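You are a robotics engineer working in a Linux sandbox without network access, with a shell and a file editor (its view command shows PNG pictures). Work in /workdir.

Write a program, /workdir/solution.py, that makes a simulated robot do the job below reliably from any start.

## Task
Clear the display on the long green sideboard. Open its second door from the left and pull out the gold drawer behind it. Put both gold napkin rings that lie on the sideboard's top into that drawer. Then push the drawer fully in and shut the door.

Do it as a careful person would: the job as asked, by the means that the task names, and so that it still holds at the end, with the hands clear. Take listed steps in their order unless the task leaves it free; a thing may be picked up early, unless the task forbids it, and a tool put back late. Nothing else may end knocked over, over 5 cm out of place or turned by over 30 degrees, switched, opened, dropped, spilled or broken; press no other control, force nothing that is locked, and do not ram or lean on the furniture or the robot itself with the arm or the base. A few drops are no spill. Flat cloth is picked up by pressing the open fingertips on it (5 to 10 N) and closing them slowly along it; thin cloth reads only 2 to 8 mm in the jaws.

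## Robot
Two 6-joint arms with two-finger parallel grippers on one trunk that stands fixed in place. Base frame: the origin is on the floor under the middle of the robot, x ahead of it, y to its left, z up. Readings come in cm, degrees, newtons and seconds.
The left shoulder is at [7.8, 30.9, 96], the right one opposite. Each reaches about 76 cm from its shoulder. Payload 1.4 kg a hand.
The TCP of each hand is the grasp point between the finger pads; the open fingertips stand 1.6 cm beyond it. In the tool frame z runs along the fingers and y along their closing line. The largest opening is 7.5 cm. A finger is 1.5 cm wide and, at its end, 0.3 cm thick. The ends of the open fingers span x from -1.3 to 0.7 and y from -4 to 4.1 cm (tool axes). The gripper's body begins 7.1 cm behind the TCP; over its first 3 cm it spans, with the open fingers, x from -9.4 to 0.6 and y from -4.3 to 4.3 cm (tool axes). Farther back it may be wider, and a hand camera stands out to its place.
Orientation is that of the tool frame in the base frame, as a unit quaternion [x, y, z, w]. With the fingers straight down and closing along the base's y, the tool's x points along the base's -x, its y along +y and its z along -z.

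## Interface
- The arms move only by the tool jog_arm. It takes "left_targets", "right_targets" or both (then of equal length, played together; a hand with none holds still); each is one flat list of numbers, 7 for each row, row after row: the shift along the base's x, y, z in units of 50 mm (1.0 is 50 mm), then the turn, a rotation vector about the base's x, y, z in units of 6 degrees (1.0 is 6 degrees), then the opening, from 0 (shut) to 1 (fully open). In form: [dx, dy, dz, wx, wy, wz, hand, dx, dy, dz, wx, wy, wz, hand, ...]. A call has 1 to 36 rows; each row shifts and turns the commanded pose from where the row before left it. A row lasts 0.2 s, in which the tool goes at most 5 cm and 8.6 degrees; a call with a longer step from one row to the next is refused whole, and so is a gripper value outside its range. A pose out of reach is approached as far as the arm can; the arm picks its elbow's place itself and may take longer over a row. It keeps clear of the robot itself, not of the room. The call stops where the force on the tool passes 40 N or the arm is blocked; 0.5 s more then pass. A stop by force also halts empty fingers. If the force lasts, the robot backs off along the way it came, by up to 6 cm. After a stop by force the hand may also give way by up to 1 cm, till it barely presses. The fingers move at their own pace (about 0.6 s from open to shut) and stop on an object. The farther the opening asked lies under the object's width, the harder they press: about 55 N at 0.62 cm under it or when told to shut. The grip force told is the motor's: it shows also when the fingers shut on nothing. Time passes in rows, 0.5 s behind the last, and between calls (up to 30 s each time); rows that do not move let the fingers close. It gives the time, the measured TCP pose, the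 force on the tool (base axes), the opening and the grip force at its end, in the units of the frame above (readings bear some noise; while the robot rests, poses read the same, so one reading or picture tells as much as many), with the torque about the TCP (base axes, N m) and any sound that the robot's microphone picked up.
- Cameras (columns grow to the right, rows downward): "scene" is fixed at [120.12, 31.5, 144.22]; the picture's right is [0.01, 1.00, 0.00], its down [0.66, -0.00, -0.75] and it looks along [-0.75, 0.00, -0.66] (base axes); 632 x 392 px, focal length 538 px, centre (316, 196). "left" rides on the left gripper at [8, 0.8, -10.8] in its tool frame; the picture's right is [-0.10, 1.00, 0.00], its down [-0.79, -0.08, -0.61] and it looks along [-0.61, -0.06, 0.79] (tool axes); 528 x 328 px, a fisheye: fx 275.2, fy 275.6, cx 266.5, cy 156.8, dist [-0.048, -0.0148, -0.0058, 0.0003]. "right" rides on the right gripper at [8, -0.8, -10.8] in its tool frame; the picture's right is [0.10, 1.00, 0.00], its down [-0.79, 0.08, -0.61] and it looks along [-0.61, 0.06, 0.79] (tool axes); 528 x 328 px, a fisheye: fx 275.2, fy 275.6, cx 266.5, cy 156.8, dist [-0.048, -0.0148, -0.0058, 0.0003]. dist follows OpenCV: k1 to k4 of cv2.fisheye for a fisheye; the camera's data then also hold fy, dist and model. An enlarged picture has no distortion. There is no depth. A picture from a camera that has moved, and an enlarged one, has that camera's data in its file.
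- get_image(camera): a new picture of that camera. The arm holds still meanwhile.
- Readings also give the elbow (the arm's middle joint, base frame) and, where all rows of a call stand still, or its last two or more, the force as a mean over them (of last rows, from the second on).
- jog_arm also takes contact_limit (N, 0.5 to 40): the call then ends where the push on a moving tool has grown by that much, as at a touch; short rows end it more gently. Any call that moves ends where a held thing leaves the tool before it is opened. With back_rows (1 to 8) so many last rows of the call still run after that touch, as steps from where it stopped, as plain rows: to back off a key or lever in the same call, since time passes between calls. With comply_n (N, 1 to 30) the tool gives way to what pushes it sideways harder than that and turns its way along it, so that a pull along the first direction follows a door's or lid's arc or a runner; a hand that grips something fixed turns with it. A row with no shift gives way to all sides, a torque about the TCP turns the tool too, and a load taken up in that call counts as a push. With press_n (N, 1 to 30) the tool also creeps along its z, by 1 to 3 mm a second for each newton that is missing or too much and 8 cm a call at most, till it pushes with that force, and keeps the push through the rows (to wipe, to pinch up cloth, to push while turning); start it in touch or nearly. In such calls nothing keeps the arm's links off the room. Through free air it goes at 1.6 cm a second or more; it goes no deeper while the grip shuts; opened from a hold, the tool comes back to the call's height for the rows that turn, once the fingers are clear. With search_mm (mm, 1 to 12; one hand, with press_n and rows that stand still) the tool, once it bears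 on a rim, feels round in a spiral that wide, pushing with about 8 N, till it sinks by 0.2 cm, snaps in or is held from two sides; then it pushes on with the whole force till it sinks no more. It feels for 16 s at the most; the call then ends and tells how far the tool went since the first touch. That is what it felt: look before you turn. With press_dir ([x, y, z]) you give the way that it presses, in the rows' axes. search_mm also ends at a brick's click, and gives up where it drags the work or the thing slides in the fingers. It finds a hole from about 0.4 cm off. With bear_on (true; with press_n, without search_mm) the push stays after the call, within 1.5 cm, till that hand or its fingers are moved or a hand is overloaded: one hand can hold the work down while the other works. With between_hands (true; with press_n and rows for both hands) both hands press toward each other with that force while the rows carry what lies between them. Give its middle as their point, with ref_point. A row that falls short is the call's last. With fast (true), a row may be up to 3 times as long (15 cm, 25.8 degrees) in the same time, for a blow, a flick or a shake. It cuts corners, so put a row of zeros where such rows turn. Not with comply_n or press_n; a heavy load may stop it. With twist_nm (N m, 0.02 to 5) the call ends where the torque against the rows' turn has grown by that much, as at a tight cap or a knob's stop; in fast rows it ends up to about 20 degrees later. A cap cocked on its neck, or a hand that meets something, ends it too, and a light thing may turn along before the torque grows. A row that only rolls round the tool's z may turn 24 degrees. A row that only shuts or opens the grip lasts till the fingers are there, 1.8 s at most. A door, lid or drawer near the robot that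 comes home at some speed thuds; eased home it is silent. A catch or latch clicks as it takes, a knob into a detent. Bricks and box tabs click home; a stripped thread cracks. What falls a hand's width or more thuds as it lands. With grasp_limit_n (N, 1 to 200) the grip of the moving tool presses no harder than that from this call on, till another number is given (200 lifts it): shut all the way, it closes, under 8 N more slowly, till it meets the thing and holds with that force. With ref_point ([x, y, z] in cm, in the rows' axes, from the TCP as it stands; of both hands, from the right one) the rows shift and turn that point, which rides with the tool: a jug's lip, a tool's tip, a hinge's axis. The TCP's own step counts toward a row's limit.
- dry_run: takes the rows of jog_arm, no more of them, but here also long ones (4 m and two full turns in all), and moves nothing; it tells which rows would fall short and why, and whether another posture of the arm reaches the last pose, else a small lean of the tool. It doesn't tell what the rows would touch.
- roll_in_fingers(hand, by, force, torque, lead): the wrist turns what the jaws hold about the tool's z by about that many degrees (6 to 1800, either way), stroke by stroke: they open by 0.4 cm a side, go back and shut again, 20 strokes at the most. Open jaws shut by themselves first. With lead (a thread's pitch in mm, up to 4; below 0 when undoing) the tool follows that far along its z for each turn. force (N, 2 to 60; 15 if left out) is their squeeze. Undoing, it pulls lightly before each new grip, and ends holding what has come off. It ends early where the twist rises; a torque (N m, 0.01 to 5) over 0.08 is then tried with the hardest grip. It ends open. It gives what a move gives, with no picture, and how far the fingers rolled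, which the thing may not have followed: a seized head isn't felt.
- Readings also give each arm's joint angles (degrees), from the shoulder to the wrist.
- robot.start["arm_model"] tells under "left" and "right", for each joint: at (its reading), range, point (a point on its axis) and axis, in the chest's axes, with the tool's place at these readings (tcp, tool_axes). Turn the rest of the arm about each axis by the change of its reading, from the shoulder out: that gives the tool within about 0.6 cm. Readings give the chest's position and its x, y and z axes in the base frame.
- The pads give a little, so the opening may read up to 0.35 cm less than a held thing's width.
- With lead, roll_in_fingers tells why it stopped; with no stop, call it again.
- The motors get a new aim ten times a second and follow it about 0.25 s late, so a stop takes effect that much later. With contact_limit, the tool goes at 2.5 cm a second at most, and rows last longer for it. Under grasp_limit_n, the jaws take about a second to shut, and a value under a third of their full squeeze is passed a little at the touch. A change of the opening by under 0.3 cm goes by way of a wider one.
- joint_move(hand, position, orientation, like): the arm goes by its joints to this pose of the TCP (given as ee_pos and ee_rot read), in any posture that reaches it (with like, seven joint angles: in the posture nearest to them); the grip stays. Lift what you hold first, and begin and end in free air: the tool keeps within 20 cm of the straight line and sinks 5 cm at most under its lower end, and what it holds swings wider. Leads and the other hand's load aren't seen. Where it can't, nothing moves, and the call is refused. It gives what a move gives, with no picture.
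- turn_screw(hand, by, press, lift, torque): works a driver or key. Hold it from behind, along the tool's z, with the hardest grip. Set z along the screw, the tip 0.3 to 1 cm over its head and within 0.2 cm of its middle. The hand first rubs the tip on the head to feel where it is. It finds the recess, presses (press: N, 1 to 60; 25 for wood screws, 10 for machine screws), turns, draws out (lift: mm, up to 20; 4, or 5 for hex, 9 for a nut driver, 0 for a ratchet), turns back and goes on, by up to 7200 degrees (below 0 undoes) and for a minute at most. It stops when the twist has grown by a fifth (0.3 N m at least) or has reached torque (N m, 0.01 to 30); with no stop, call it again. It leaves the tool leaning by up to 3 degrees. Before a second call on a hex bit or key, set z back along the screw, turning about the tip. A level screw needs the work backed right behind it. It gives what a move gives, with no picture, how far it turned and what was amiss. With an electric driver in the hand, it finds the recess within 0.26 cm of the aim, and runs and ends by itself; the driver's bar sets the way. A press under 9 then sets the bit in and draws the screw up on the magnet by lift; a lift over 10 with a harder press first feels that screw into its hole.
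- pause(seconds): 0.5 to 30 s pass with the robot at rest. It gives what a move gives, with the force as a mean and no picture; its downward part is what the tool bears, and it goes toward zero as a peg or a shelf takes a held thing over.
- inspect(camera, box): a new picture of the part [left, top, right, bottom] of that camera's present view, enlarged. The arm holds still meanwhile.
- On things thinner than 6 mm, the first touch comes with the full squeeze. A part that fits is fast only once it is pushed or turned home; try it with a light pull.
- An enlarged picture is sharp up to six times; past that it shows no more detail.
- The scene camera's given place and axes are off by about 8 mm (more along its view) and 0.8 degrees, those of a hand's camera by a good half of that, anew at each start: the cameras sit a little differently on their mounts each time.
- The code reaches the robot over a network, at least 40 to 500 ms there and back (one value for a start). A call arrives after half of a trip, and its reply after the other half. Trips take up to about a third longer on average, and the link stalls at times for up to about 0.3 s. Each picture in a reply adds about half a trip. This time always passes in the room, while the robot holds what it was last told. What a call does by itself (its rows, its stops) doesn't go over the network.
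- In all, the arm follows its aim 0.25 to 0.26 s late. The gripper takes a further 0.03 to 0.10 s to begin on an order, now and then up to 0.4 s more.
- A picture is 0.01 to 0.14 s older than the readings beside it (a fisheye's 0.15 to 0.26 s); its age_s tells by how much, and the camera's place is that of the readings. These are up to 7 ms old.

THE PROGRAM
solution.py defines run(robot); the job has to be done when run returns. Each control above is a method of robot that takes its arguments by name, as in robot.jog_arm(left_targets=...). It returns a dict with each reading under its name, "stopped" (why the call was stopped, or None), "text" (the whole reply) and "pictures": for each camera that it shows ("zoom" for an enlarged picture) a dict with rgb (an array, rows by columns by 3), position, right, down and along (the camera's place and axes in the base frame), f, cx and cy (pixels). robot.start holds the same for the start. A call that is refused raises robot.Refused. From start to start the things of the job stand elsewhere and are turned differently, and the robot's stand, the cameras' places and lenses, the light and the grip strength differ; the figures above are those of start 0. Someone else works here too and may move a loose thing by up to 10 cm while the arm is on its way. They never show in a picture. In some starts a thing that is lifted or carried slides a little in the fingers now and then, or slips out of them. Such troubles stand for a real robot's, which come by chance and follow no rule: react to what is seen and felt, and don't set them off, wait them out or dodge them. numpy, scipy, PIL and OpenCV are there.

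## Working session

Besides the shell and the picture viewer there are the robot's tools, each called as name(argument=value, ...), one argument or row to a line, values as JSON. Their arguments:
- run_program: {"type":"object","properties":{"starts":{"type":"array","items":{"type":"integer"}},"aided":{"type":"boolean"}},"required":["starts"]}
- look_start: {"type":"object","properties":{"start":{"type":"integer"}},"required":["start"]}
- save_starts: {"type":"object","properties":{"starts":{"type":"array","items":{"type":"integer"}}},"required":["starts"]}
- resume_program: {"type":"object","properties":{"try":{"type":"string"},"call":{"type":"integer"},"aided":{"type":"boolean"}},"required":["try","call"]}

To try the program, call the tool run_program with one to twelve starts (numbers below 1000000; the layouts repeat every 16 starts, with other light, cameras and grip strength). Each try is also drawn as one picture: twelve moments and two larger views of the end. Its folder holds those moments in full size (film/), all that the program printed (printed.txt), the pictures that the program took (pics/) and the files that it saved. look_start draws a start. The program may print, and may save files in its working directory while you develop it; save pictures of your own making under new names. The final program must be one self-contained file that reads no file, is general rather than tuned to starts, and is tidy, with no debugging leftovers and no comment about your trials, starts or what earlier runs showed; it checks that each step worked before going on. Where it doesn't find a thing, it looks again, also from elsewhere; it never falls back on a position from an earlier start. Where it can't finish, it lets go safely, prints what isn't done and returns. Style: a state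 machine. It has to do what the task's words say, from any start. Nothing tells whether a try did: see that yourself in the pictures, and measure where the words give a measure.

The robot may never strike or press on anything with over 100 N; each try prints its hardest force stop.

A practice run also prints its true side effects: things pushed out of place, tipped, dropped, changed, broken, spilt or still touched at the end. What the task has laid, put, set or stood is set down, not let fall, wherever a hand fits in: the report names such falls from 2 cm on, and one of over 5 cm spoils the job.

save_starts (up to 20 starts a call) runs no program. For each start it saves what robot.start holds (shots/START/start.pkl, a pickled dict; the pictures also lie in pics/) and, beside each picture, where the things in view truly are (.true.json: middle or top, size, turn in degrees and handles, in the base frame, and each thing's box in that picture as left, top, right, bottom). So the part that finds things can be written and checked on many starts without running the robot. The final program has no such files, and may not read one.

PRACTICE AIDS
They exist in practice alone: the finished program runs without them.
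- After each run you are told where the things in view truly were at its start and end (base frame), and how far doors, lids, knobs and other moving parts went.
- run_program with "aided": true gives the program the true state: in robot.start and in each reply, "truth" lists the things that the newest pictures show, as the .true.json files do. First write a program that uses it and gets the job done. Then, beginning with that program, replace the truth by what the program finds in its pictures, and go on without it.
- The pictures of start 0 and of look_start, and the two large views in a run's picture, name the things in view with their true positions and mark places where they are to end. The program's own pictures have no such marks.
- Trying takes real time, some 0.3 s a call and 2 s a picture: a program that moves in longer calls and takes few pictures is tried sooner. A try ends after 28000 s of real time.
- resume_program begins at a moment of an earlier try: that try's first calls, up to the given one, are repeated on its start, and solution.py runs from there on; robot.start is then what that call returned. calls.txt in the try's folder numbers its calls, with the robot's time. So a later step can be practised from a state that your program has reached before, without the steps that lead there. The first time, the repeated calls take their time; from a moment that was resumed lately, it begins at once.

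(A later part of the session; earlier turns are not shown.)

```bash
cd /workdir && ls && wc -l src/*.py && cat src/a_head.py
```

```text
dev
pics
runs
shots
solution.py
src
src_v1
src_v2
src_v3
src_v4
start0
v
  235 src/a_head.py
  285 src/b_arm.py
  257 src/c_eyes.py
  185 src/c_view.py
  617 src/d_job.py
 1579 total
"""Put the two napkin rings into the drawer behind the sideboard's second door, and shut both.

Lengths are in cm and angles in degrees. The sideboard's frame (u, n, z) has its origin on the
floor under the second door's pull, u along the front toward that door's hinge and n into the
sideboard. The frame, the door's angle, the knob and the loose things are found in pictures.
Given here are the build of the robot and of the sideboard, and the zones on its top that are
kept clear for the lamp, the vase and the bowl.
"""
from collections import Counter, namedtuple
from contextlib import contextmanager, suppress

import cv2
import numpy as np
from scipy import ndimage
from scipy.spatial.transform import Rotation

UP = np.array([0.0, 0.0, 1.0])

# The sideboard, in its own frame.
TOP_Z, TOP_EDGE_N = 76.0, 3.1
DOOR_TOP_Z, DOOR_FRONT_N, DOOR_BACK_N, DOOR_END_U = 73.9, 1.25, 3.05, -3.55
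HINGE = np.array([46.8, 2.0, 0.0])
PULL, PULL_WIDTH, PULL_SPACING = np.array([0.0, 1.3, 74.0]), 3.5, 7.6
KNOB, KNOB_RADIUS = np.array([20.65, 5.1, 66.8]), 0.9
DRAWER_U, DRAWER_FRONT_N, DRAWER_FLOOR_Z, DRAWER_RIM_Z = (-1.9, 43.3), 6.55, 64.0, 70.1
RING_RADIUS, RING_HEIGHT, RING_COUNT = 2.2, 2.5, 2

# The arms. Joints: heading, shoulder, elbow (0 is straight), wrist pitch, wrist bend, roll.
SHOULDER_Z, SHOULDER_OUT, UPPER_ARM, FOREARM, WRIST_LINK = 96.0, 2.0, 26.4, 25.23, 7.39
ELBOW_OFFSET = 13.77
WRIST_TO_TCP = np.array([4.4, 0.0, 16.64])
JOINT_LOW = np.array([-148.0, -88.0, 0.0, -88.0, -88.0, -118.0])
JOINT_HIGH = np.array([148.0, 116.0, 161.0, 88.0, 88.0, 118.0])
FULL_OPENING, RING_OPENING = 7.5, 6.8

# In the tool frame: the hand's camera, a line of sight past the fingers, and a finger's outline as
# that camera sees it (y from the pad outward).
CAMERA, CLEAR_SIGHT = np.array([8.0, 0.0, -10.8]), np.array([-0.31, 0.0, 0.95])
FINGER_OUTLINE = np.array([(-3.13, 0.0, -2.03), (-0.94, 0.0, 1.16), (0.43, 0.0, 1.66),
                           (0.85, 0.13, 1.22), (0.85, 0.7, -1.66), (0.85, 2.13, -5.03)])

Ring = namedtuple("Ring", "centre axis")
Grasp = namedtuple("Grasp", "cost ring arm axes sight short")


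class Trouble(Exception):
    """A step did not work out; the state machine decides whether to try it again."""


# ---------------------------------------------------------------- geometry

def unit(v):
    return v / np.linalg.norm(v, axis=-1, keepdims=True)


def dot(a, b):
    return (a * b).sum(-1)


def vectors(*parts):
    return np.stack(np.broadcast_arrays(*parts), -1).astype(float)


def heading(yaw):
    return vectors(np.cos(np.radians(yaw)), np.sin(np.radians(yaw)), 0.0)


def turned(v, yaw):
    """The vector v turned about the vertical."""
    v = np.asarray(v, float)
    return v[..., :1] * heading(yaw) + v[..., 1:2] * heading(np.add(yaw, 90.0)) + v[..., 2:] * UP


def aim(yaw, tilt):
    """Tool axes with level jaws and the fingers leaning from straight down toward yaw."""
    tilt = np.radians(tilt)
    x = turned(vectors(-np.cos(tilt), 0.0, -np.sin(tilt)), yaw)
    z = turned(vectors(np.sin(tilt), 0.0, -np.cos(tilt)), yaw)
    return np.stack([x, np.cross(z, x), z], -1)


def grid(*axes):
    """Every combination of the given values, as one flat array for each axis."""
    return [a.ravel().astype(float) for a in np.meshgrid(*axes, indexing="ij")]


@contextmanager
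def supposing(thing, **values):
    """Give some attributes other values while a move is planned."""
    before = {name: getattr(thing, name) for name in values}
    vars(thing).update(values)
    try:
        yield
    finally:
        vars(thing).update(before)


def turn_between(start, end):
    return np.degrees(Rotation.from_matrix(end @ start.T).as_rotvec())


def half_height(axis):
    """How far a ring with this axis reaches below its centre."""
    rise = np.minimum(np.abs(axis[..., 2]), 1.0)
    return RING_HEIGHT / 2 * rise + RING_RADIUS * np.sqrt(1 - rise ** 2)


def gap_between(a, b):
    return np.linalg.norm((a - b)[..., :2], axis=-1)


def apart(rings, others):
    """Those of the rings that are none of the others."""
    return [ring for ring in rings if all(gap_between(ring.centre, other.centre) > 4.0 for other in others)]


class Room:
    """What is known of the furniture and the things on it."""

    def __init__(self):
        self.origin, self.yaw = None, 0.0
        self.door, self.drawer = 0.0, 0.0
        self.knob = KNOB.copy()
        self.rings, self.stowed = [], []             # still to be picked up; set down in the drawer
        self.ornaments, self.coasters = [], []       # all of them in the base frame

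    def point(self, local):
        return self.origin + turned(local, self.yaw)

    def local(self, point):
        return turned(point - self.origin, -self.yaw)

    def shift(self, by):
        """Put right a first estimate of the origin, and of what was seen along with it."""
        self.origin = self.origin + by
        self.rings = [Ring(centre + by, axis) for centre, axis in self.rings]
        self.ornaments = [centre + by for centre in self.ornaments]

    def on_door(self, local, angle):
        """Where a point of the shut door goes when the door stands at this angle."""
        return self.point(HINGE + turned(np.asarray(local, float) - HINGE, angle))

    def knob_at(self, drawn):
        return self.point(self.knob - vectors(0.0, drawn, 0.0))

    def drawer_middle(self):
        return self.point([np.mean(DRAWER_U), (DRAWER_FRONT_N - self.drawer + TOP_EDGE_N) / 2, DRAWER_FLOOR_Z + 1])

    def floor_under(self, point):
        return TOP_Z if point[2] > DRAWER_RIM_Z + 2 and self.local(point)[1] > TOP_EDGE_N - 1 else DRAWER_FLOOR_Z

    def lies_on(self, floor, ring):
        return self.floor_under(ring.centre) == floor and abs(ring.centre[2] - half_height(ring.axis) - floor) < 3.5

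    def on_floor(self, ring):
        """The ring at the height at which it must truly lie."""
        return Ring(np.r_[ring.centre[:2], self.floor_under(ring.centre) + half_height(ring.axis)], ring.axis)

    def in_sight(self, eye, point):
        """Whether nothing but loose things stands between the eye and the point."""
        far = np.linalg.norm(eye - point, axis=-1, keepdims=True)
        steps = np.minimum(np.r_[np.arange(1.5, 22.0, 0.7), np.arange(22.0, 80.0, 3.0)], far)
        line = point[..., None, :] + steps[..., None] * unit(eye - point)[..., None, :]
        fixed = [s for s in self.solids() if s[0] not in ("ring", "coaster", "ornament", "knob", "pull")]
        return distances(line, fixed).min((-1, -2)) > 0

    def solids(self):
        """Upright rounded boxes: (name, x, y, yaw, half sizes in x and y, rounding, bottom, top)."""
        found = [("robot", 6, 0, 0, 12, 42, 0, 78, 86), ("robot", -1, 0, 0, 0, 0, 3.5, 86, 200),
                 ("robot", 6, 0, 0, 0, 0, 8, 0, 78)]
        if self.origin is None:
            return found

        def box(name, u, n, z, rounding=0.0, angle=0.0):
            x, y, _ = self.on_door([np.mean(u), np.mean(n), 0.0], angle)
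            found.append((name, x, y, self.yaw + angle, np.ptp(u) / 2, np.ptp(n) / 2, rounding, *z))

        front, face = (DOOR_FRONT_N, DOOR_BACK_N), DRAWER_FRONT_N - self.drawer
        walls = (DRAWER_FLOOR_Z - 0.6, DRAWER_RIM_Z)
        box("top", (-56, 152), (TOP_EDGE_N, 50), (72, TOP_Z))
        box("carcass", (-56, 152), (DRAWER_FRONT_N + 1, 50), (0, 72))
        box("other doors", (-56, DOOR_END_U), front, (22, DOOR_TOP_Z))
        box("other doors", (48, 152), front, (22, DOOR_TOP_Z))
        box("other pull", -PULL_SPACING + np.array([-0.5, 0.5]) * PULL_WIDTH, (-0.5, 2), (73.3, 74.1))
        box("door", (DOOR_END_U, 47.8), front, (22, DOOR_TOP_Z), angle=self.door)
        box("pull", np.array([-0.5, 0.5]) * PULL_WIDTH, (-0.5, 2), (73.3, 74.1), angle=self.door)
        box("drawer", DRAWER_U, (face, face + 1), walls)
        box("drawer", (DRAWER_U[0], DRAWER_U[0] + 1), (face, 9), walls)
        box("drawer", (DRAWER_U[1] - 1, DRAWER_U[1]), (face, 9), walls)
        box("drawer floor", DRAWER_U, (face, 9), (walls[0], DRAWER_FLOOR_Z))
        box("knob", [self.knob[0]], (face - 1, face), self.knob[2] + np.array([-1, 1]), KNOB_RADIUS)
        box("lamp", (-32, -19), (20.5, 33), (TOP_Z, 160))
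        box("lamp", [-25.5], [27], (121, 160), 21)
        box("vase", [25], [30], (TOP_Z, 120), 12.5)
        box("bowl", (50, 85), [27], (TOP_Z + 6, 90), 17)
        box("bowl", (54, 81), [27], (TOP_Z, 90), 14)
        for (x, y, z), axis in self.rings + self.stowed:
            found.append(("ring", x, y, 0, 0, 0, RING_RADIUS, z - half_height(axis), z + half_height(axis)))
        for x, y, _ in self.coasters:
            found.append(("coaster", x, y, 0, 0, 0, 4.8, DRAWER_FLOOR_Z, DRAWER_FLOOR_Z + 0.8))
        for x, y, _ in self.ornaments:
            found.append(("ornament", x, y, self.yaw, 2.3, 2.3, 0.3, TOP_Z, TOP_Z + 2.5))
            found.append(("ornament", x, y, 0, 0, 0, 2.3, TOP_Z, TOP_Z + 9))
        return found


def distances(points, solids):
    """The signed distance from each point to each solid."""
    x, y, yaw, half_x, half_y, rounding, bottom, top = np.array([s[1:] for s in solids], np.float32).T
    points = points.astype(np.float32)
    dx, dy, z = points[..., :1] - x, points[..., 1:2] - y, points[..., 2:]
    cos, sin = np.cos(np.radians(yaw)), np.sin(np.radians(yaw))

    def combine(a, b):
        outside = np.sqrt(np.maximum(a, 0) ** 2 + np.maximum(b, 0) ** 2)
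        return outside + np.minimum(np.maximum(a, b), 0)

    level = combine(np.abs(dx * cos + dy * sin) - half_x, np.abs(dy * cos - dx * sin) - half_y)
    return combine(level - rounding, np.maximum(bottom - z, z - top))


def finger_spheres(opening, spacing=1.18):
    """Spheres (x, y, z, radius) in the tool frame that fill both fingers."""
    z = np.arange(1.3, -7.0, -spacing)
    radius = np.interp(z, [-7.0, 1.3], [1.4, 0.3])
    back = np.interp(z, [-7.0, -5.6, -4.2, 1.3], [-9.4, -7.6, -5.6, -1.3])
    return np.concatenate([vectors(x, side * (opening / 2 + radius), z, radius)
                           for side in (-1, 1) for x in (0.7 - radius, back + radius)])


def hand_spheres(opening, side):
    body = [(x, y, -8.8, 2.0) for x in (-1.4, -7.4) for y in (-2.6, 2.6)]
    motors = [(-4.4, 0.0, -12.0, 3.2), (-4.4, 0.0, -16.6, 3.5)]
    camera = [(8.8, 0.8 * side, -11.8, 1.8), (5.6, 0.8 * side, -12.0, 0.9), (2.4, 0.8 * side, -12.0, 0.9)]
    return np.concatenate([finger_spheres(opening), body, motors, camera])
```

```bash
cd /workdir && cat src/b_arm.py
```

```text
# ---------------------------------------------------------------- arms

class Arm:
    """One arm: its kinematics, the planning of its moves and the calls that carry them out."""

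    def __init__(self, robot, room, name):
        self.robot, self.room, self.name = robot, room, name
        self.side = 1 if name == "left" else -1
        self.foot = np.array([6.0, 30.0 * self.side, SHOULDER_Z])
        self.home = np.array([10.0 if self.side > 0 else -55.0, -10.0, 102.0, 72.0, 0.0, 0.0])
        self.other, self.parked = None, False
        self.random = np.random.default_rng(0)
        self.read(robot.start)
        self.opening = self.width
        self.forget_command()

    # kinematics

    def solve(self, position, axes):
        """Joint angles for tool poses; the elbow's is negative where a pose is out of reach."""
        wrist = position - axes @ WRIST_TO_TCP - self.foot
        yaw = np.degrees(np.arctan2(wrist[..., 1], wrist[..., 0]))
        out, across = heading(yaw), heading(yaw + 90)
        x, z = axes[..., 0], axes[..., 2]
        bend = np.clip(dot(z, across), -0.9999, 0.9999)
        link = unit(z - bend[..., None] * across + 1e-9)
        level_x = np.cross(across, link)
        roll = np.degrees(np.arctan2(dot(x, np.cross(z, level_x)), dot(x, level_x)))
        joint = wrist - WRIST_LINK * link
        reach, rise = dot(joint, out) - SHOULDER_OUT, joint[..., 2]
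        cos = (reach ** 2 + rise ** 2 - UPPER_ARM ** 2 - FOREARM ** 2) / (2 * UPPER_ARM * FOREARM)
        elbow = np.arccos(np.clip(cos, -1, 1))
        shoulder = np.degrees(np.arctan2(reach, rise) - np.arctan2(
            FOREARM * np.sin(elbow), UPPER_ARM + FOREARM * np.cos(elbow)))
        elbow = np.degrees(elbow) - 100 * np.maximum(cos - 1, 0)
        pitch = np.degrees(np.arctan2(dot(link, out), link[..., 2])) % 360
        return vectors(yaw, shoulder, elbow, pitch - shoulder - elbow - ELBOW_OFFSET,
                       np.degrees(np.arcsin(bend)), roll)

    def place(self, joints):
        """The tool's position and axes, and spheres that fill the arm's links."""
        yaw, shoulder, elbow, pitch, bend, roll = np.moveaxis(joints, -1, 0)
        out, across = heading(yaw), heading(yaw + 90)

        def mix(a, b, angle):
            angle = np.radians(angle)[..., None]
            return a * np.cos(angle) + b * np.sin(angle)

        start = self.foot + SHOULDER_OUT * out
        middle = start + UPPER_ARM * mix(UP, out, shoulder)
        end = middle + FOREARM * mix(UP, out, shoulder + elbow)
        link = mix(UP, out, shoulder + elbow + pitch + ELBOW_OFFSET)
        wrist, level_x, z = end + WRIST_LINK * link, np.cross(across, link), mix(link, across, bend)
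        x = mix(level_x, np.cross(z, level_x), roll)
        axes = np.stack([x, np.cross(z, x), z], -1)
        links = [start + (middle - start) * t for t in (0.5, 0.75, 1.0)]
        links += [middle + (end - middle) * t for t in (0.25, 0.5, 0.75, 1.0)] + [wrist - 4 * level_x]
        return wrist + axes @ WRIST_TO_TCP, axes, np.stack(links, -2)

    def spheres(self, joints, opening):
        position, axes, links = self.place(joints)
        hand = hand_spheres(opening, self.side)
        centres = position[..., None, :] + hand[:, :3] @ np.swapaxes(axes, -1, -2)
        return np.concatenate([centres, links], -2), np.r_[hand[:, 3], np.full(links.shape[-2], 3.8)]

    @property
    def joints(self):
        return self.solve(self.position, self.axes)

    def bearing(self, point):
        offset = point - self.foot
        return np.degrees(np.arctan2(offset[..., 1], offset[..., 0]))

    def within_reach(self, positions, axes):
        """The positions, drawn toward the shoulder where they would stretch the elbow nearly straight."""
        for _ in range(40):
            stretched = self.solve(positions, axes)[:, 2:3] < 14
            if not stretched.any():
                break
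            positions = positions - 0.1 * stretched * unit(positions - self.foot)
        return positions

    # planning

    def clearance(self, joints, opening, other_joints, touch=()):
        """The least gap to anything; the fingers' front half may meet what touch names."""
        centres, radii = self.spheres(joints, opening)
        others = zip(*(part[-13:] for part in self.other.spheres(other_joints, 0.0)))
        solids = self.room.solids() + [("arm", x, y, 0, 0, 0, r + 2, z - r - 2, z + r + 2)
                                       for (x, y, z), r in others]
        gaps = distances(centres, solids) - radii[:, None].astype(np.float32)
        front = np.flatnonzero(finger_spheres(opening)[:, 2] > -3.5)
        for k, solid in enumerate(solids):
            if solid[0] in touch:
                gaps[..., front, k] = np.inf
        return gaps.min((-1, -2))

    def strain(self, position, axes, opening, touch=()):
        """A cost for each pose that grows near joint limits and obstacles; inf if it is unusable."""
        joints = self.solve(position, axes)
        margin = np.minimum(joints - JOINT_LOW, JOINT_HIGH - joints)
        usable = (margin > [3, 3, 8, 3, 8, 3]).all(-1)
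        cost = np.full(usable.shape, np.inf)
        if usable.any():
            gap = self.clearance(joints[usable], opening, self.other.home, touch)
            limits = (np.maximum([15, 15, 35, 15, 30, 15] - margin[usable], 0) ** 2).sum(-1) / 150
            cost[usable] = np.where(gap > 0.2, limits + np.maximum(3.0 - gap, 0) ** 2, np.inf)
        return cost

    def route(self, goal, opening):
        """A smooth way through free air to these joint angles, as tool poses."""
        start = self.joints
        t = (1 - np.cos(np.linspace(0, np.pi, 41))) / 2
        line = start + t[:, None] * (goal - start)
        waves = np.sin(np.pi * t[:, None] * [1, 2, 3])
        ends = self.clearance(line[[0, -1]], opening, self.other.joints)
        wanted = np.minimum(5.0, np.minimum(ends[0] + 25 * t, ends[1] + 25 * (1 - t)))

        def judge(bows):
            ways = line + waves @ bows
            gaps = self.clearance(ways, opening, self.other.joints)
            strides = np.linalg.norm(np.diff(self.place(ways)[0], axis=1), axis=-1)
            between = (gaps[:, 1:] + gaps[:, :-1] - strides) / 2       # the least that lies between two poses
            gaps[:, 1:] = np.minimum(gaps[:, 1:], between + 1.5)
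            beyond = np.maximum(np.maximum(JOINT_LOW + 5 - ways, ways - JOINT_HIGH + 5), 0)
            length = np.linalg.norm(np.diff(ways, axis=1) * [1, 1, 1, 0.5, 0.5, 0.3], axis=-1).sum(1)
            lack = np.maximum(wanted - gaps, 0)
            return length + 6 * (lack ** 2).sum(1) + 3 * beyond.sum((1, 2)), lack.max(1), gaps.min(1)

        bow = np.zeros((3, 6))
        _, lack, gap = (value[0] for value in judge(bow[None]))
        for spread in np.geomspace(28, 5, 12) if lack > 0.5 else ():
            shrink, scatter = self.random.random((2, 40, 1, 1))
            changes = self.random.normal(size=(40, 3, 6)) * spread * scatter * [[1.0], [0.5], [0.3]]
            bows = bow * (1 - 0.4 * shrink) + changes
            bows[0] = bow
            cost, lacks, gaps = judge(bows)
            bow, lack, gap = (value[cost.argmin()] for value in (bows, lacks, gaps))
        if gap < min(1.0, ends.min() - 0.5):
            raise Trouble(f"the {self.name} arm has no free way")
        return self.place(line + waves @ bow)[:2]

    # moving

    def read(self, reply):
        self.position = np.array(reply[self.name + "_ee_pos"], float)
        self.axes = Rotation.from_quat(reply[self.name + "_ee_rot"]).as_matrix()
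        self.force = np.array(reply[self.name + "_contact_force"], float)
        self.width = reply[self.name + "_width"]

    def forget_command(self):
        self.command, self.command_axes = self.position.copy(), self.axes.copy()
        self.trim = np.zeros(3)

    def send(self, rows, **options):
        """Play rows of (shift, turn); gives the reason if the robot stopped them."""
        for first in range(0, len(rows), 36):
            part = rows[first:first + 36]
            flat = [float(v) for shift, turn in part
                    for v in (*shift / 5, *turn / 6, min(self.opening / FULL_OPENING, 1.0))]
            try:
                reply = self.robot.jog_arm(**{self.name + "_targets": flat}, **options)
            except self.robot.Refused as refusal:
                raise Trouble(f"a move was refused ({refusal})")
            self.read(reply)
            self.other.read(reply)
            for shift, turn in part:
                self.command = self.command + shift
                self.command_axes = Rotation.from_rotvec(np.radians(turn)).as_matrix() @ self.command_axes
            astray = np.linalg.norm(self.position - self.command) > 5
            if reply["stopped"] or astray or "now the measured" in reply["text"] or "out of reach" in reply["text"]:
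                self.forget_command()
                return reply["stopped"] or "fell short"
        return None

    def follow(self, positions, axes, speed=12.0, **options):
        """Take the tool through these poses at so many cm a second."""
        positions = np.vstack([self.command, np.reshape(positions, (-1, 3)) + self.trim])
        turns = Rotation.from_matrix(np.concatenate(
            [self.command_axes[None], np.broadcast_to(axes, (len(positions) - 1, 3, 3))]))
        swings = (turns[1:] * turns[:-1].inv()).as_rotvec()
        need = np.maximum(np.linalg.norm(np.diff(positions, axis=0), axis=1) / (0.2 * speed),
                          np.degrees(np.linalg.norm(swings, axis=1)) / min(7.0, 2.0 + 0.4 * speed))
        clock = np.r_[0.0, np.cumsum(need + 1e-6)]
        at = np.interp(np.linspace(0, clock[-1], int(np.ceil(clock[-1])) + 1), clock, np.arange(len(clock)))
        leg = np.minimum(at.astype(int), len(swings) - 1)
        share = (at - leg)[:, None]
        places = positions[leg] + share * (positions[leg + 1] - positions[leg])
        poses = Rotation.from_rotvec(share * swings[leg]) * turns[leg]
        places[1:] = self.within_reach(places, poses.as_matrix())[1:]
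        self.parked = False
        return self.send(list(zip(np.diff(places, axis=0),
                                  np.degrees((poses[1:] * poses[:-1].inv()).as_rotvec()))), **options)

    def move(self, positions, axes=None, speed=12.0, **options):
        """Like follow, for a move on which nothing should be met."""
        stopped = self.follow(positions, self.command_axes if axes is None else axes, speed, **options)
        nearly = np.linalg.norm(self.position - np.reshape(positions, (-1, 3))[-1]) < 2.5
        if stopped and not (stopped == "fell short" and nearly):
            raise Trouble(f"the {self.name} arm was stopped ({stopped})")

    def settle(self, position, within=0.3, tries=3):
        """Make up for the joints' give until the tool is read at this place."""
        for _ in range(tries):
            miss = position - self.position
            if np.linalg.norm(miss) < within:
                break
            self.trim = np.clip(self.command - position + 0.9 * miss, -2.5, 2.5)
            self.move(position, speed=6.0)

    def creep(self, position, axes):
        """Go straight to a place in short steps that each make up for the joints' give, or until a touch."""
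        steps, touches = int(np.linalg.norm(position - self.position) / 0.9) + 1, 0
        for goal in [*np.linspace(self.position, position, steps + 1)[1:], position, position, position]:
            if touches == 2 or np.linalg.norm(position - self.position) < 0.35:
                break
            self.trim = np.clip(self.command - self.position, -2.5, 2.5)
            touches += bool(self.follow(goal, axes, 1.5, contact_limit=20))

    def grip(self, opening):
        self.opening = opening
        self.send([(np.zeros(3), np.zeros(3))] * 3)
        return self.width

    def retreat(self):
        """Draw the tool out of a tight place, along the straight way that is freest."""
        if self.clearance(self.joints, self.opening, self.other.joints) > 2.5:
            return
        back, inward = -self.axes[:, 2], -heading(self.bearing(self.position))
        ways = 7.0 * unit(np.array([back, back + UP, UP, 3 * UP + inward, UP + inward]))
        joints = self.solve(self.position + ways[:, None] * np.array([[0.3], [0.6], [1.0]]), self.axes)
        beyond = np.maximum(np.maximum(JOINT_LOW + 3 - joints, joints - JOINT_HIGH + 3), 0).sum((1, 2))
        gaps = np.minimum(self.clearance(joints, self.opening, self.other.joints), 4.0).sum(1)
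        self.trim = np.zeros(3)
        self.follow(self.position + ways[(gaps - beyond).argmax()], self.axes, 6.0)

    def travel(self, position, axes, opening):
        """Go through free air to a pose, with the other arm out of the way."""
        self.other.park()
        self.go(self.solve(position, axes), opening)

    def go(self, joints, opening):
        positions, axes = self.route(joints, max(opening, self.opening))
        self.opening = opening
        fading = np.linspace(1, 0, len(positions))[:, None] * (self.command - self.position)
        self.trim = np.zeros(3)
        self.move((positions + fading)[1:], axes[1:], speed=18.0)

    def park(self):
        """Fold the arm over its own side of the trunk."""
        if not self.parked:
            self.go(self.home, self.opening)
            self.parked = True


def cheapest_chain(costs, joints, stiffness):
    """One option for each step, with the least sum of costs and changes of posture.

    The chain ends early where no option of a step can be used. Gives the options and the sum.
    """
    total, links, kept = None, [], []
    for cost, posture in zip(costs, joints):
        options = np.argsort(cost)[:400]
        options = options[np.isfinite(cost[options])]
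        if not len(options):
            break
        if total is None:
            total = cost[options]
        else:
            change = ((posture[options][:, None] - before[None]) ** 2).sum(-1)
            through = total + np.where(change < 40.0 ** 2, stiffness * change, np.inf)
            if not np.isfinite(through).any():
                break
            links.append(through.argmin(1))
            total = through.min(1) + cost[options]
        kept.append(options)
        before = posture[options]
    if total is None:
        return [], np.inf
    chain = [total.argmin()]
    for link in reversed(links):
        chain.insert(0, link[chain[0]])
    return [options[k] for options, k in zip(kept, chain)], total.min()
```

```bash
cd /workdir && sed -n 1,330p src/d_job.py
```

```text
# ---------------------------------------------------------------- the job

class Job:
    """The state machine. Each state is a method that gives the name of the next state."""

    # state: (how often it may be entered, what follows trouble in it, what follows when it is given up)
    STATES = {
        "find_sideboard": (2, "find_sideboard", "end"),
        "pull_door_ajar": (7, "check_door_open", "end"),
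        "swing_door_open": (6, "check_door_open", "end"),
        "check_door_open": (12, "check_door_open", "end"),
        "grip_knob": (7, "grip_knob", "end"),
        "pull_drawer": (7, "grip_knob", "end"),
        "check_drawer_out": (10, "check_drawer_out", "end"),
        "find_rings": (24, "find_rings", "push_drawer"),
        "pick_ring": (22, "find_rings", "push_drawer"),
        "stow_ring": (22, "find_rings", "push_drawer"),
        "check_ring": (22, "check_drawer_out", "push_drawer"),
        "push_drawer": (4, "check_drawer_in", "end"),
        "check_drawer_in": (5, "push_drawer", "end"),
        "shut_door": (6, "check_door_shut", "end"),
        "check_door_shut": (8, "check_door_shut", "end"),
    }
    STEPS = ["open the door", "pull out the drawer", "put both rings into the drawer",
             "push the drawer in", "shut the door"]

    def __init__(self, robot):
        self.robot, self.room = robot, Room()
        self.arms = [Arm(robot, self.room, name) for name in ("left", "right")]
        self.arms[0].other, self.arms[1].other = self.arms[::-1]
        self.eyes = Eyes(robot, self.room, self.arms)
        self.busy, self.done = self.arms[0], set()
        self.visits = Counter()
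        self.held = None                             # the ring in the tool's frame
        self.tried, self.failed = [], []             # where rings were reached for; the grasps that failed
        self.pull_axes = None                        # the tool's axes along the drawer's way
        self.knob_look = None                        # the arm and the pose that first saw the knob
        self.door_before, self.deeper = None, 0.0

    def run(self):
        state = "find_sideboard"
        while state != "end":
            self.visits[state] += 1
            tries, after_trouble, given_up = self.STATES[state]
            try:
                state = getattr(self, state)() if self.visits[state] <= tries else given_up
            except (Trouble, ValueError, cv2.error) as trouble:    # the last two: an unreadable picture
                print(f"{state}: {trouble}")
                self.let_go()
                state = after_trouble
        self.let_go()
        for arm in self.arms:
            with suppress(Trouble):
                arm.park()
        missing = [step for step in self.STEPS if step not in self.done]
        print("Not done: " + "; ".join(missing) if missing else "The job is done.")

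    def let_go(self):
        """Set down what is held, open the fingers and draw the hands back."""
        arm = self.busy
        with suppress(Trouble):
            if self.held and arm.width > 1.5:
                centre = arm.position + arm.axes @ self.held.centre
                drop = centre[2] - half_height(arm.axes @ self.held.axis) - self.room.floor_under(centre)
                arm.follow(arm.position - (drop + 0.6) * UP, arm.axes, 2.5, contact_limit=25)
            self.held = None
            if arm.opening < arm.width - 0.5:
                arm.grip(min(arm.width + 2.0, FULL_OPENING))
            for arm in self.arms:
                arm.retreat()

    def find_sideboard(self):
        def found():
            return any(self.eyes.find_front(camera) for camera in ("scene", "left", "right"))

        seen = found()
        for swing in (0, 45, -45, 90):
            if not seen:
                for arm in self.arms:
                    arm.go(arm.home + [swing, 0, 0, 0, 0, 0], FULL_OPENING)
                seen = found()
        if not seen:
            raise Trouble("the sideboard is not seen")
        for arm in self.arms[::-1]:
            arm.park()
        self.room.rings, _ = self.eyes.survey(self.eyes.view("scene"))
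        return "pull_door_ajar"

    # the door

    def pull_pose(self, angle, tilt):
        """The tool with its fingers beside the pull and their backs at the door's face."""
        axes = aim(self.room.yaw + 90 + angle, tilt)
        gap = 0.15 + 0.015 * np.maximum(36.0 - tilt, 0.0)
        corner = self.room.on_door(vectors(0.0, DOOR_FRONT_N - gap, DOOR_TOP_Z - 0.8), angle)
        return corner - axes @ [-1.3, 0.0, 1.6], axes

    def pull_door_ajar(self):
        room, tilts, plans = self.room, np.arange(17.0, 60.0, 4.0), []
        for arm in self.arms:
            position, axes = self.pull_pose(room.door, tilts)
            cost = arm.strain(position - 9 * axes[..., 2], axes, 6.0) + np.abs(tilts - 38) / 5
            for angle in (room.door, 13.0, 16.0, 19.0, 23.0):
                with supposing(room, door=angle):
                    cost = cost + arm.strain(*self.pull_pose(angle, tilts), 4.0, ("door", "pull", "other pull")) / 3
                if angle >= 13:
                    plans.append((cost.min() + (23 - angle), arm, tilts[cost.argmin()], angle))
        cost, arm, tilt, goal = min(plans, key=lambda plan: plan[0])
        if not np.isfinite(cost):
            raise Trouble("the door's pull is out of reach")
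        self.busy = arm
        position, axes = self.pull_pose(room.door, tilt)
        ahead = axes[:, 2]
        arm.travel(position - 9 * ahead, axes, 6.0)
        for stand_off, within in ((3.5, 0.5), (1.2, 0.3)):
            shift = self.eyes.measure_pulls(arm)
            room.shift(shift * [1, 1, 0])
            if np.linalg.norm(shift[:2]) > 1.8:
                return "pull_door_ajar"
            position = self.pull_pose(room.door, tilt)[0] + shift[2] * UP
            arm.move(position - stand_off * ahead, axes, 5.0)
            arm.settle(position - stand_off * ahead, within)
        arm.follow(position + 0.2 * ahead + 0.3 * heading(room.yaw + 90 + room.door), axes, 2.5, contact_limit=22)
        if abs(arm.grip(0.0) - PULL_WIDTH) > 0.5:
            raise Trouble("the fingers missed the door's pull")
        for angles in np.array_split(np.linspace(room.door, goal, 21)[1:], [3]):
            positions, turns = self.pull_pose(angles, tilt)
            arm.move(positions + shift[2] * UP, turns, 4.0)
            room.door = angles[-1]
        arm.grip(5.5)
        away = arm.position - 3 * arm.axes[:, 2]
        arm.move([away, away - arm.axes[:, 2] + 5 * UP], speed=6.0)
        return "check_door_open"

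    def pushing_poses(self, arm, angle, way):
        """Tool poses, with their costs, in which the shut fingers touch the door at this angle.

        Way is 1 for its inner face, to open it, and -1 for its outer face, to shut it.
        """
        room = self.room
        radius, swing, tilt, dip = grid([24, 30, 36, 41], np.arange(-60, 61, 15),
                                        [5, 15, 25, 35, 45, 53, 60, 66, 71], [3.0, 1.6, 0.5])
        spot = room.on_door(vectors(HINGE[0] - radius, DOOR_BACK_N if way > 0 else DOOR_FRONT_N, 0.0), angle)
        push = heading(room.yaw + angle - 90 * way)
        axes = aim(arm.bearing(spot) + swing, tilt)
        fingers = finger_spheres(0.0, 0.25)
        offsets = fingers[:, :3] @ np.swapaxes(axes, -1, -2)
        lows, leads = offsets[..., 2] - fingers[:, 3], offsets @ push + fingers[:, 3]
        lows -= (lowest := lows.min(1))[:, None]

        def lead(depth):
            return np.where(lows < depth[:, None], leads, -np.inf).max(1)

        position = spot - lead(dip)[:, None] * push + (DOOR_TOP_Z - dip - lowest)[:, None] * UP
        with supposing(room, door=angle):
            cost = arm.strain(position, axes, 0.0, ("door",))
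        cost += 1.5 * (lead(dip + 1) - lead(dip)) + 1.5 * (3 - dip) ** 2 + (41 - radius) / 12 + (swing / 50) ** 2
        return position, axes, cost

    def plan_push(self, arm, angles, way):
        """The best way for this arm to push the door through as many of the angles as it can."""
        steps = [self.pushing_poses(arm, angle, way) for angle in angles]
        position, axes, cost = steps[0]
        cost += arm.strain(position + 5 * UP, axes, 0.0, ("door",))
        chain, total = cheapest_chain([step[2] for step in steps], [arm.solve(*step[:2]) for step in steps], 0.012)
        return (np.array([step[0][k] for step, k in zip(steps, chain)]),
                np.array([step[1][k] for step, k in zip(steps, chain)]), total)

    def widest_opening(self):
        """The door is opened only as far as a hand can fetch it back from."""
        for angle in np.arange(90.0, 76.0, -1.0):
            if any(np.isfinite(self.pushing_poses(arm, angle + 1.5, -1)[2]).any() for arm in self.arms):
                break
        return angle

    def push_door(self, goal, way):
        """Swing the door toward the goal with the fingertips, which reach down over its top edge."""
        room, plans = self.room, []
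        count = max(2, int(abs(goal - room.door) / 4.5) + 1)
        for arm in self.arms:
            for margin in (6.0, 3.0, 1.0, -1.0):
                angles = np.linspace(room.door - way * margin, goal, count + 1)
                positions, axes, cost = self.plan_push(arm, angles, way)
                if len(positions) > 1:
                    reached = angles[len(positions) - 1]
                    plans.append((cost + 12 * abs(goal - reached) - 8 * margin, arm, positions, axes, reached))
                    break
        if not plans:
            raise Trouble("the door is out of reach")
        _, arm, positions, axes, reached = min(plans, key=lambda plan: plan[0])
        self.busy, self.door_before = arm, room.door
        positions = positions - self.deeper * UP
        arm.travel(positions[0] + 6 * UP, axes[0], 0.0)
        arm.settle(positions[0] + 6 * UP, 0.5)
        arm.follow(positions[0], axes[0], 2.5, contact_limit=25)
        arm.settle(positions[0], 0.7, 1)
        if arm.position[2] > positions[0, 2] + 1.5:
            raise Trouble("the fingers did not get down beside the door")
        push = heading(room.yaw + reached - 90 * way)
        for first in range(1, len(positions) - 1, 4):
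            last = min(first + 4, len(positions) - 1)
            arm.move(positions[first:last], axes[first:last], 4.0)
            arm.trim[2] = np.clip(arm.trim[2] + 0.7 * (positions[last - 1] - arm.position)[2], -2, 2)
        room.door = reached
        if reached > 0:
            arm.move(positions[-1], axes[-1], 2.0)
        else:
            self.press_home(arm, positions[-1], axes[-1], push)
        arm.move([arm.position - 2 * push, arm.position - 2.5 * push + 7 * UP], speed=6.0)

    @staticmethod
    def press_home(arm, position, axes, push):
        """Ease a door or drawer to about this pose and on, until it yields no more."""
        halts = 0
        for beyond in (0.0, *np.arange(1.0, 6.0, 0.8)):
            before, limit = arm.position, np.clip(25 + arm.force @ push, 10, 25)
            stopped = arm.follow(position + beyond * push, axes, 0.7, contact_limit=float(limit))
            if dot(arm.position - before, push) < 0.3:
                halts += bool(stopped)
                if halts == 2 or dot(arm.command - arm.position, push) > 1.3:
                    return
        if not halts:
            raise Trouble("no stop was felt")

    def swing_door_open(self):
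        self.push_door(self.widest_opening(), 1)
        return "check_door_open"

    def check_door(self):
        """Look at the door. If the fingers passed over it, they go deeper next time."""
        room, seen = self.room, self.eyes.measure_door()
        if self.door_before is not None and abs(seen - room.door) > 5 and abs(seen - self.door_before) < 5:
            self.deeper = min(self.deeper + 0.7, 2.1)
        self.door_before = None
        room.door = max((seen + room.door) / 2 if seen > 10 and abs(seen - room.door) < 6 else seen, 0.0)

    def check_door_open(self):
        self.check_door()
        if self.room.door < 10:
            return "pull_door_ajar"
        if self.room.door < min(self.widest_opening() - 4, 83.0):
            return "swing_door_open"
        self.done.add("open the door")
        return "grip_knob"

    def shut_door(self):
        self.push_door(0.0, -1)
        return "check_door_shut"

    def check_door_shut(self):
        self.check_door()
        if self.room.door > 0.8:
            return "shut_door"
        self.done.add("shut the door")
        return "end"

    # the drawer

    def knob_pose(self, drawn, axes):
        """The tool with the knob's head between the ends of its pads, less deep if one finger leads."""
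        slant = np.abs(axes[..., 1] @ heading(self.room.yaw + 90))
        return self.room.knob_at(drawn) - (axes @ vectors(-0.15, 0.0, 0.5 + slant)[..., None])[..., 0]

    def drawer_travel(self):
        """How far the drawer is pulled: less if the door does not stand square."""
        return np.clip(4.5 + 2.0 * np.tan(np.radians(min(self.room.door, 88.0))), 19.0, 24.0)

    def plan_pull(self, stops):
        """The arm and its tool's axes at each stop, with some reach to spare should the knob lie a little off."""
        room, plans = self.room, []
        swing, tilt, roll = grid(np.arange(-40, 41, 5), np.arange(55, 86, 5), [-15, 0, 15])
        axes = aim(room.yaw + 90 + swing, tilt) @ Rotation.from_rotvec(np.radians(roll)[:, None] * UP).as_matrix()
        slant = axes[..., 1] @ heading(room.yaw + 90)
        doubts = turned([(0.0, 1.0, -2.0), (-2.0, 0.0, 0.0), (2.0, 0.0, 0.0)], room.yaw)[:, None]
        for arm in self.arms:
            costs, poses = [], []
            for drawn in stops:
                with supposing(room, drawer=drawn, knob=KNOB):
                    poses.append(self.knob_pose(drawn, axes))
                    costs.append(arm.strain(poses[-1], axes, 3.0, ("knob", "drawer", "carcass"))
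                                 + (swing / 25) ** 2 + (roll / 25) ** 2)
            stand_off = poses[0] - 7 * axes[..., 2]
            joints = arm.solve(np.concatenate([poses[0] + doubts, stand_off + doubts]), axes)
            lack = np.maximum(np.maximum(35 - joints[..., 2], abs(joints[..., 4]) - 68), 0).max(0)
            costs[0] += arm.strain(stand_off, axes, 4.5) + np.minimum(lack, 25) ** 2 / 5 + 300 * slant ** 4
            costs[0] += np.where(abs(swing) > 25, np.inf, (swing / 10) ** 2 + ((tilt - 75) / 8) ** 2)
            chain, cost = cheapest_chain(costs, [arm.solve(pose, axes) for pose in poses], 0.03)
            if len(chain) == len(stops):
                plans.append((cost, arm, axes[chain]))
        if not plans:
            raise Trouble("the drawer's knob is out of reach")
        return min(plans, key=lambda plan: plan[0])[1:]

    def sight_knob(self, arm, axes):
        """Note where this hand sees the knob, and give the tool's place for gripping it."""
        room = self.room
        knob = self.eyes.measure_knob(self.eyes.view(arm.name), room.drawer)
        if room.drawer:
            room.drawer = max(room.knob[1] - knob[1], 0.0)
        room.knob = knob + [0.0, room.drawer, 0.0]
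        return self.knob_pose(room.drawer, axes)

    def grip_knob(self):
        room = self.room
        arm, self.pull_axes = self.plan_pull(np.linspace(room.drawer, self.drawer_travel(), 7))
        self.busy, axes = arm, self.pull_axes[0]
        arm.travel(self.knob_pose(room.drawer, axes) - 7 * axes[:, 2], axes, 4.5)
        position = self.sight_knob(arm, axes) - 3.5 * axes[:, 2]
        arm.move(position, axes, 5.0)
        arm.settle(position, 0.5)
        position = self.sight_knob(arm, axes)
        self.knob_look = self.knob_look or (arm, arm.position, axes, room.knob[1])
        arm.opening = 4.0
        arm.creep(position, axes)
        with suppress(Trouble):
            position += np.clip(self.sight_knob(arm, axes) - position, -1.0, 1.0)
        arm.creep(position, axes)
        arm.grip(2.9)
        deeper = min(0.2 + 0.3 * self.visits["grip_knob"], 1.4)      # at most until the fingertips meet the front
        arm.follow(position + deeper * axes @ [-0.3, 0.0, 0.95], axes, 1.5, contact_limit=18)
        if abs(arm.grip(0.0) - 2 * KNOB_RADIUS) > 0.4:
            raise Trouble("the fingers missed the knob")
        return "pull_drawer"

    def pull_drawer(self):
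        """Pull in short legs, each of which counts only if the knob is still between the fingers."""
        room, arm, axes = self.room, self.busy, self.pull_axes
        inward = heading(room.yaw + 90)
```

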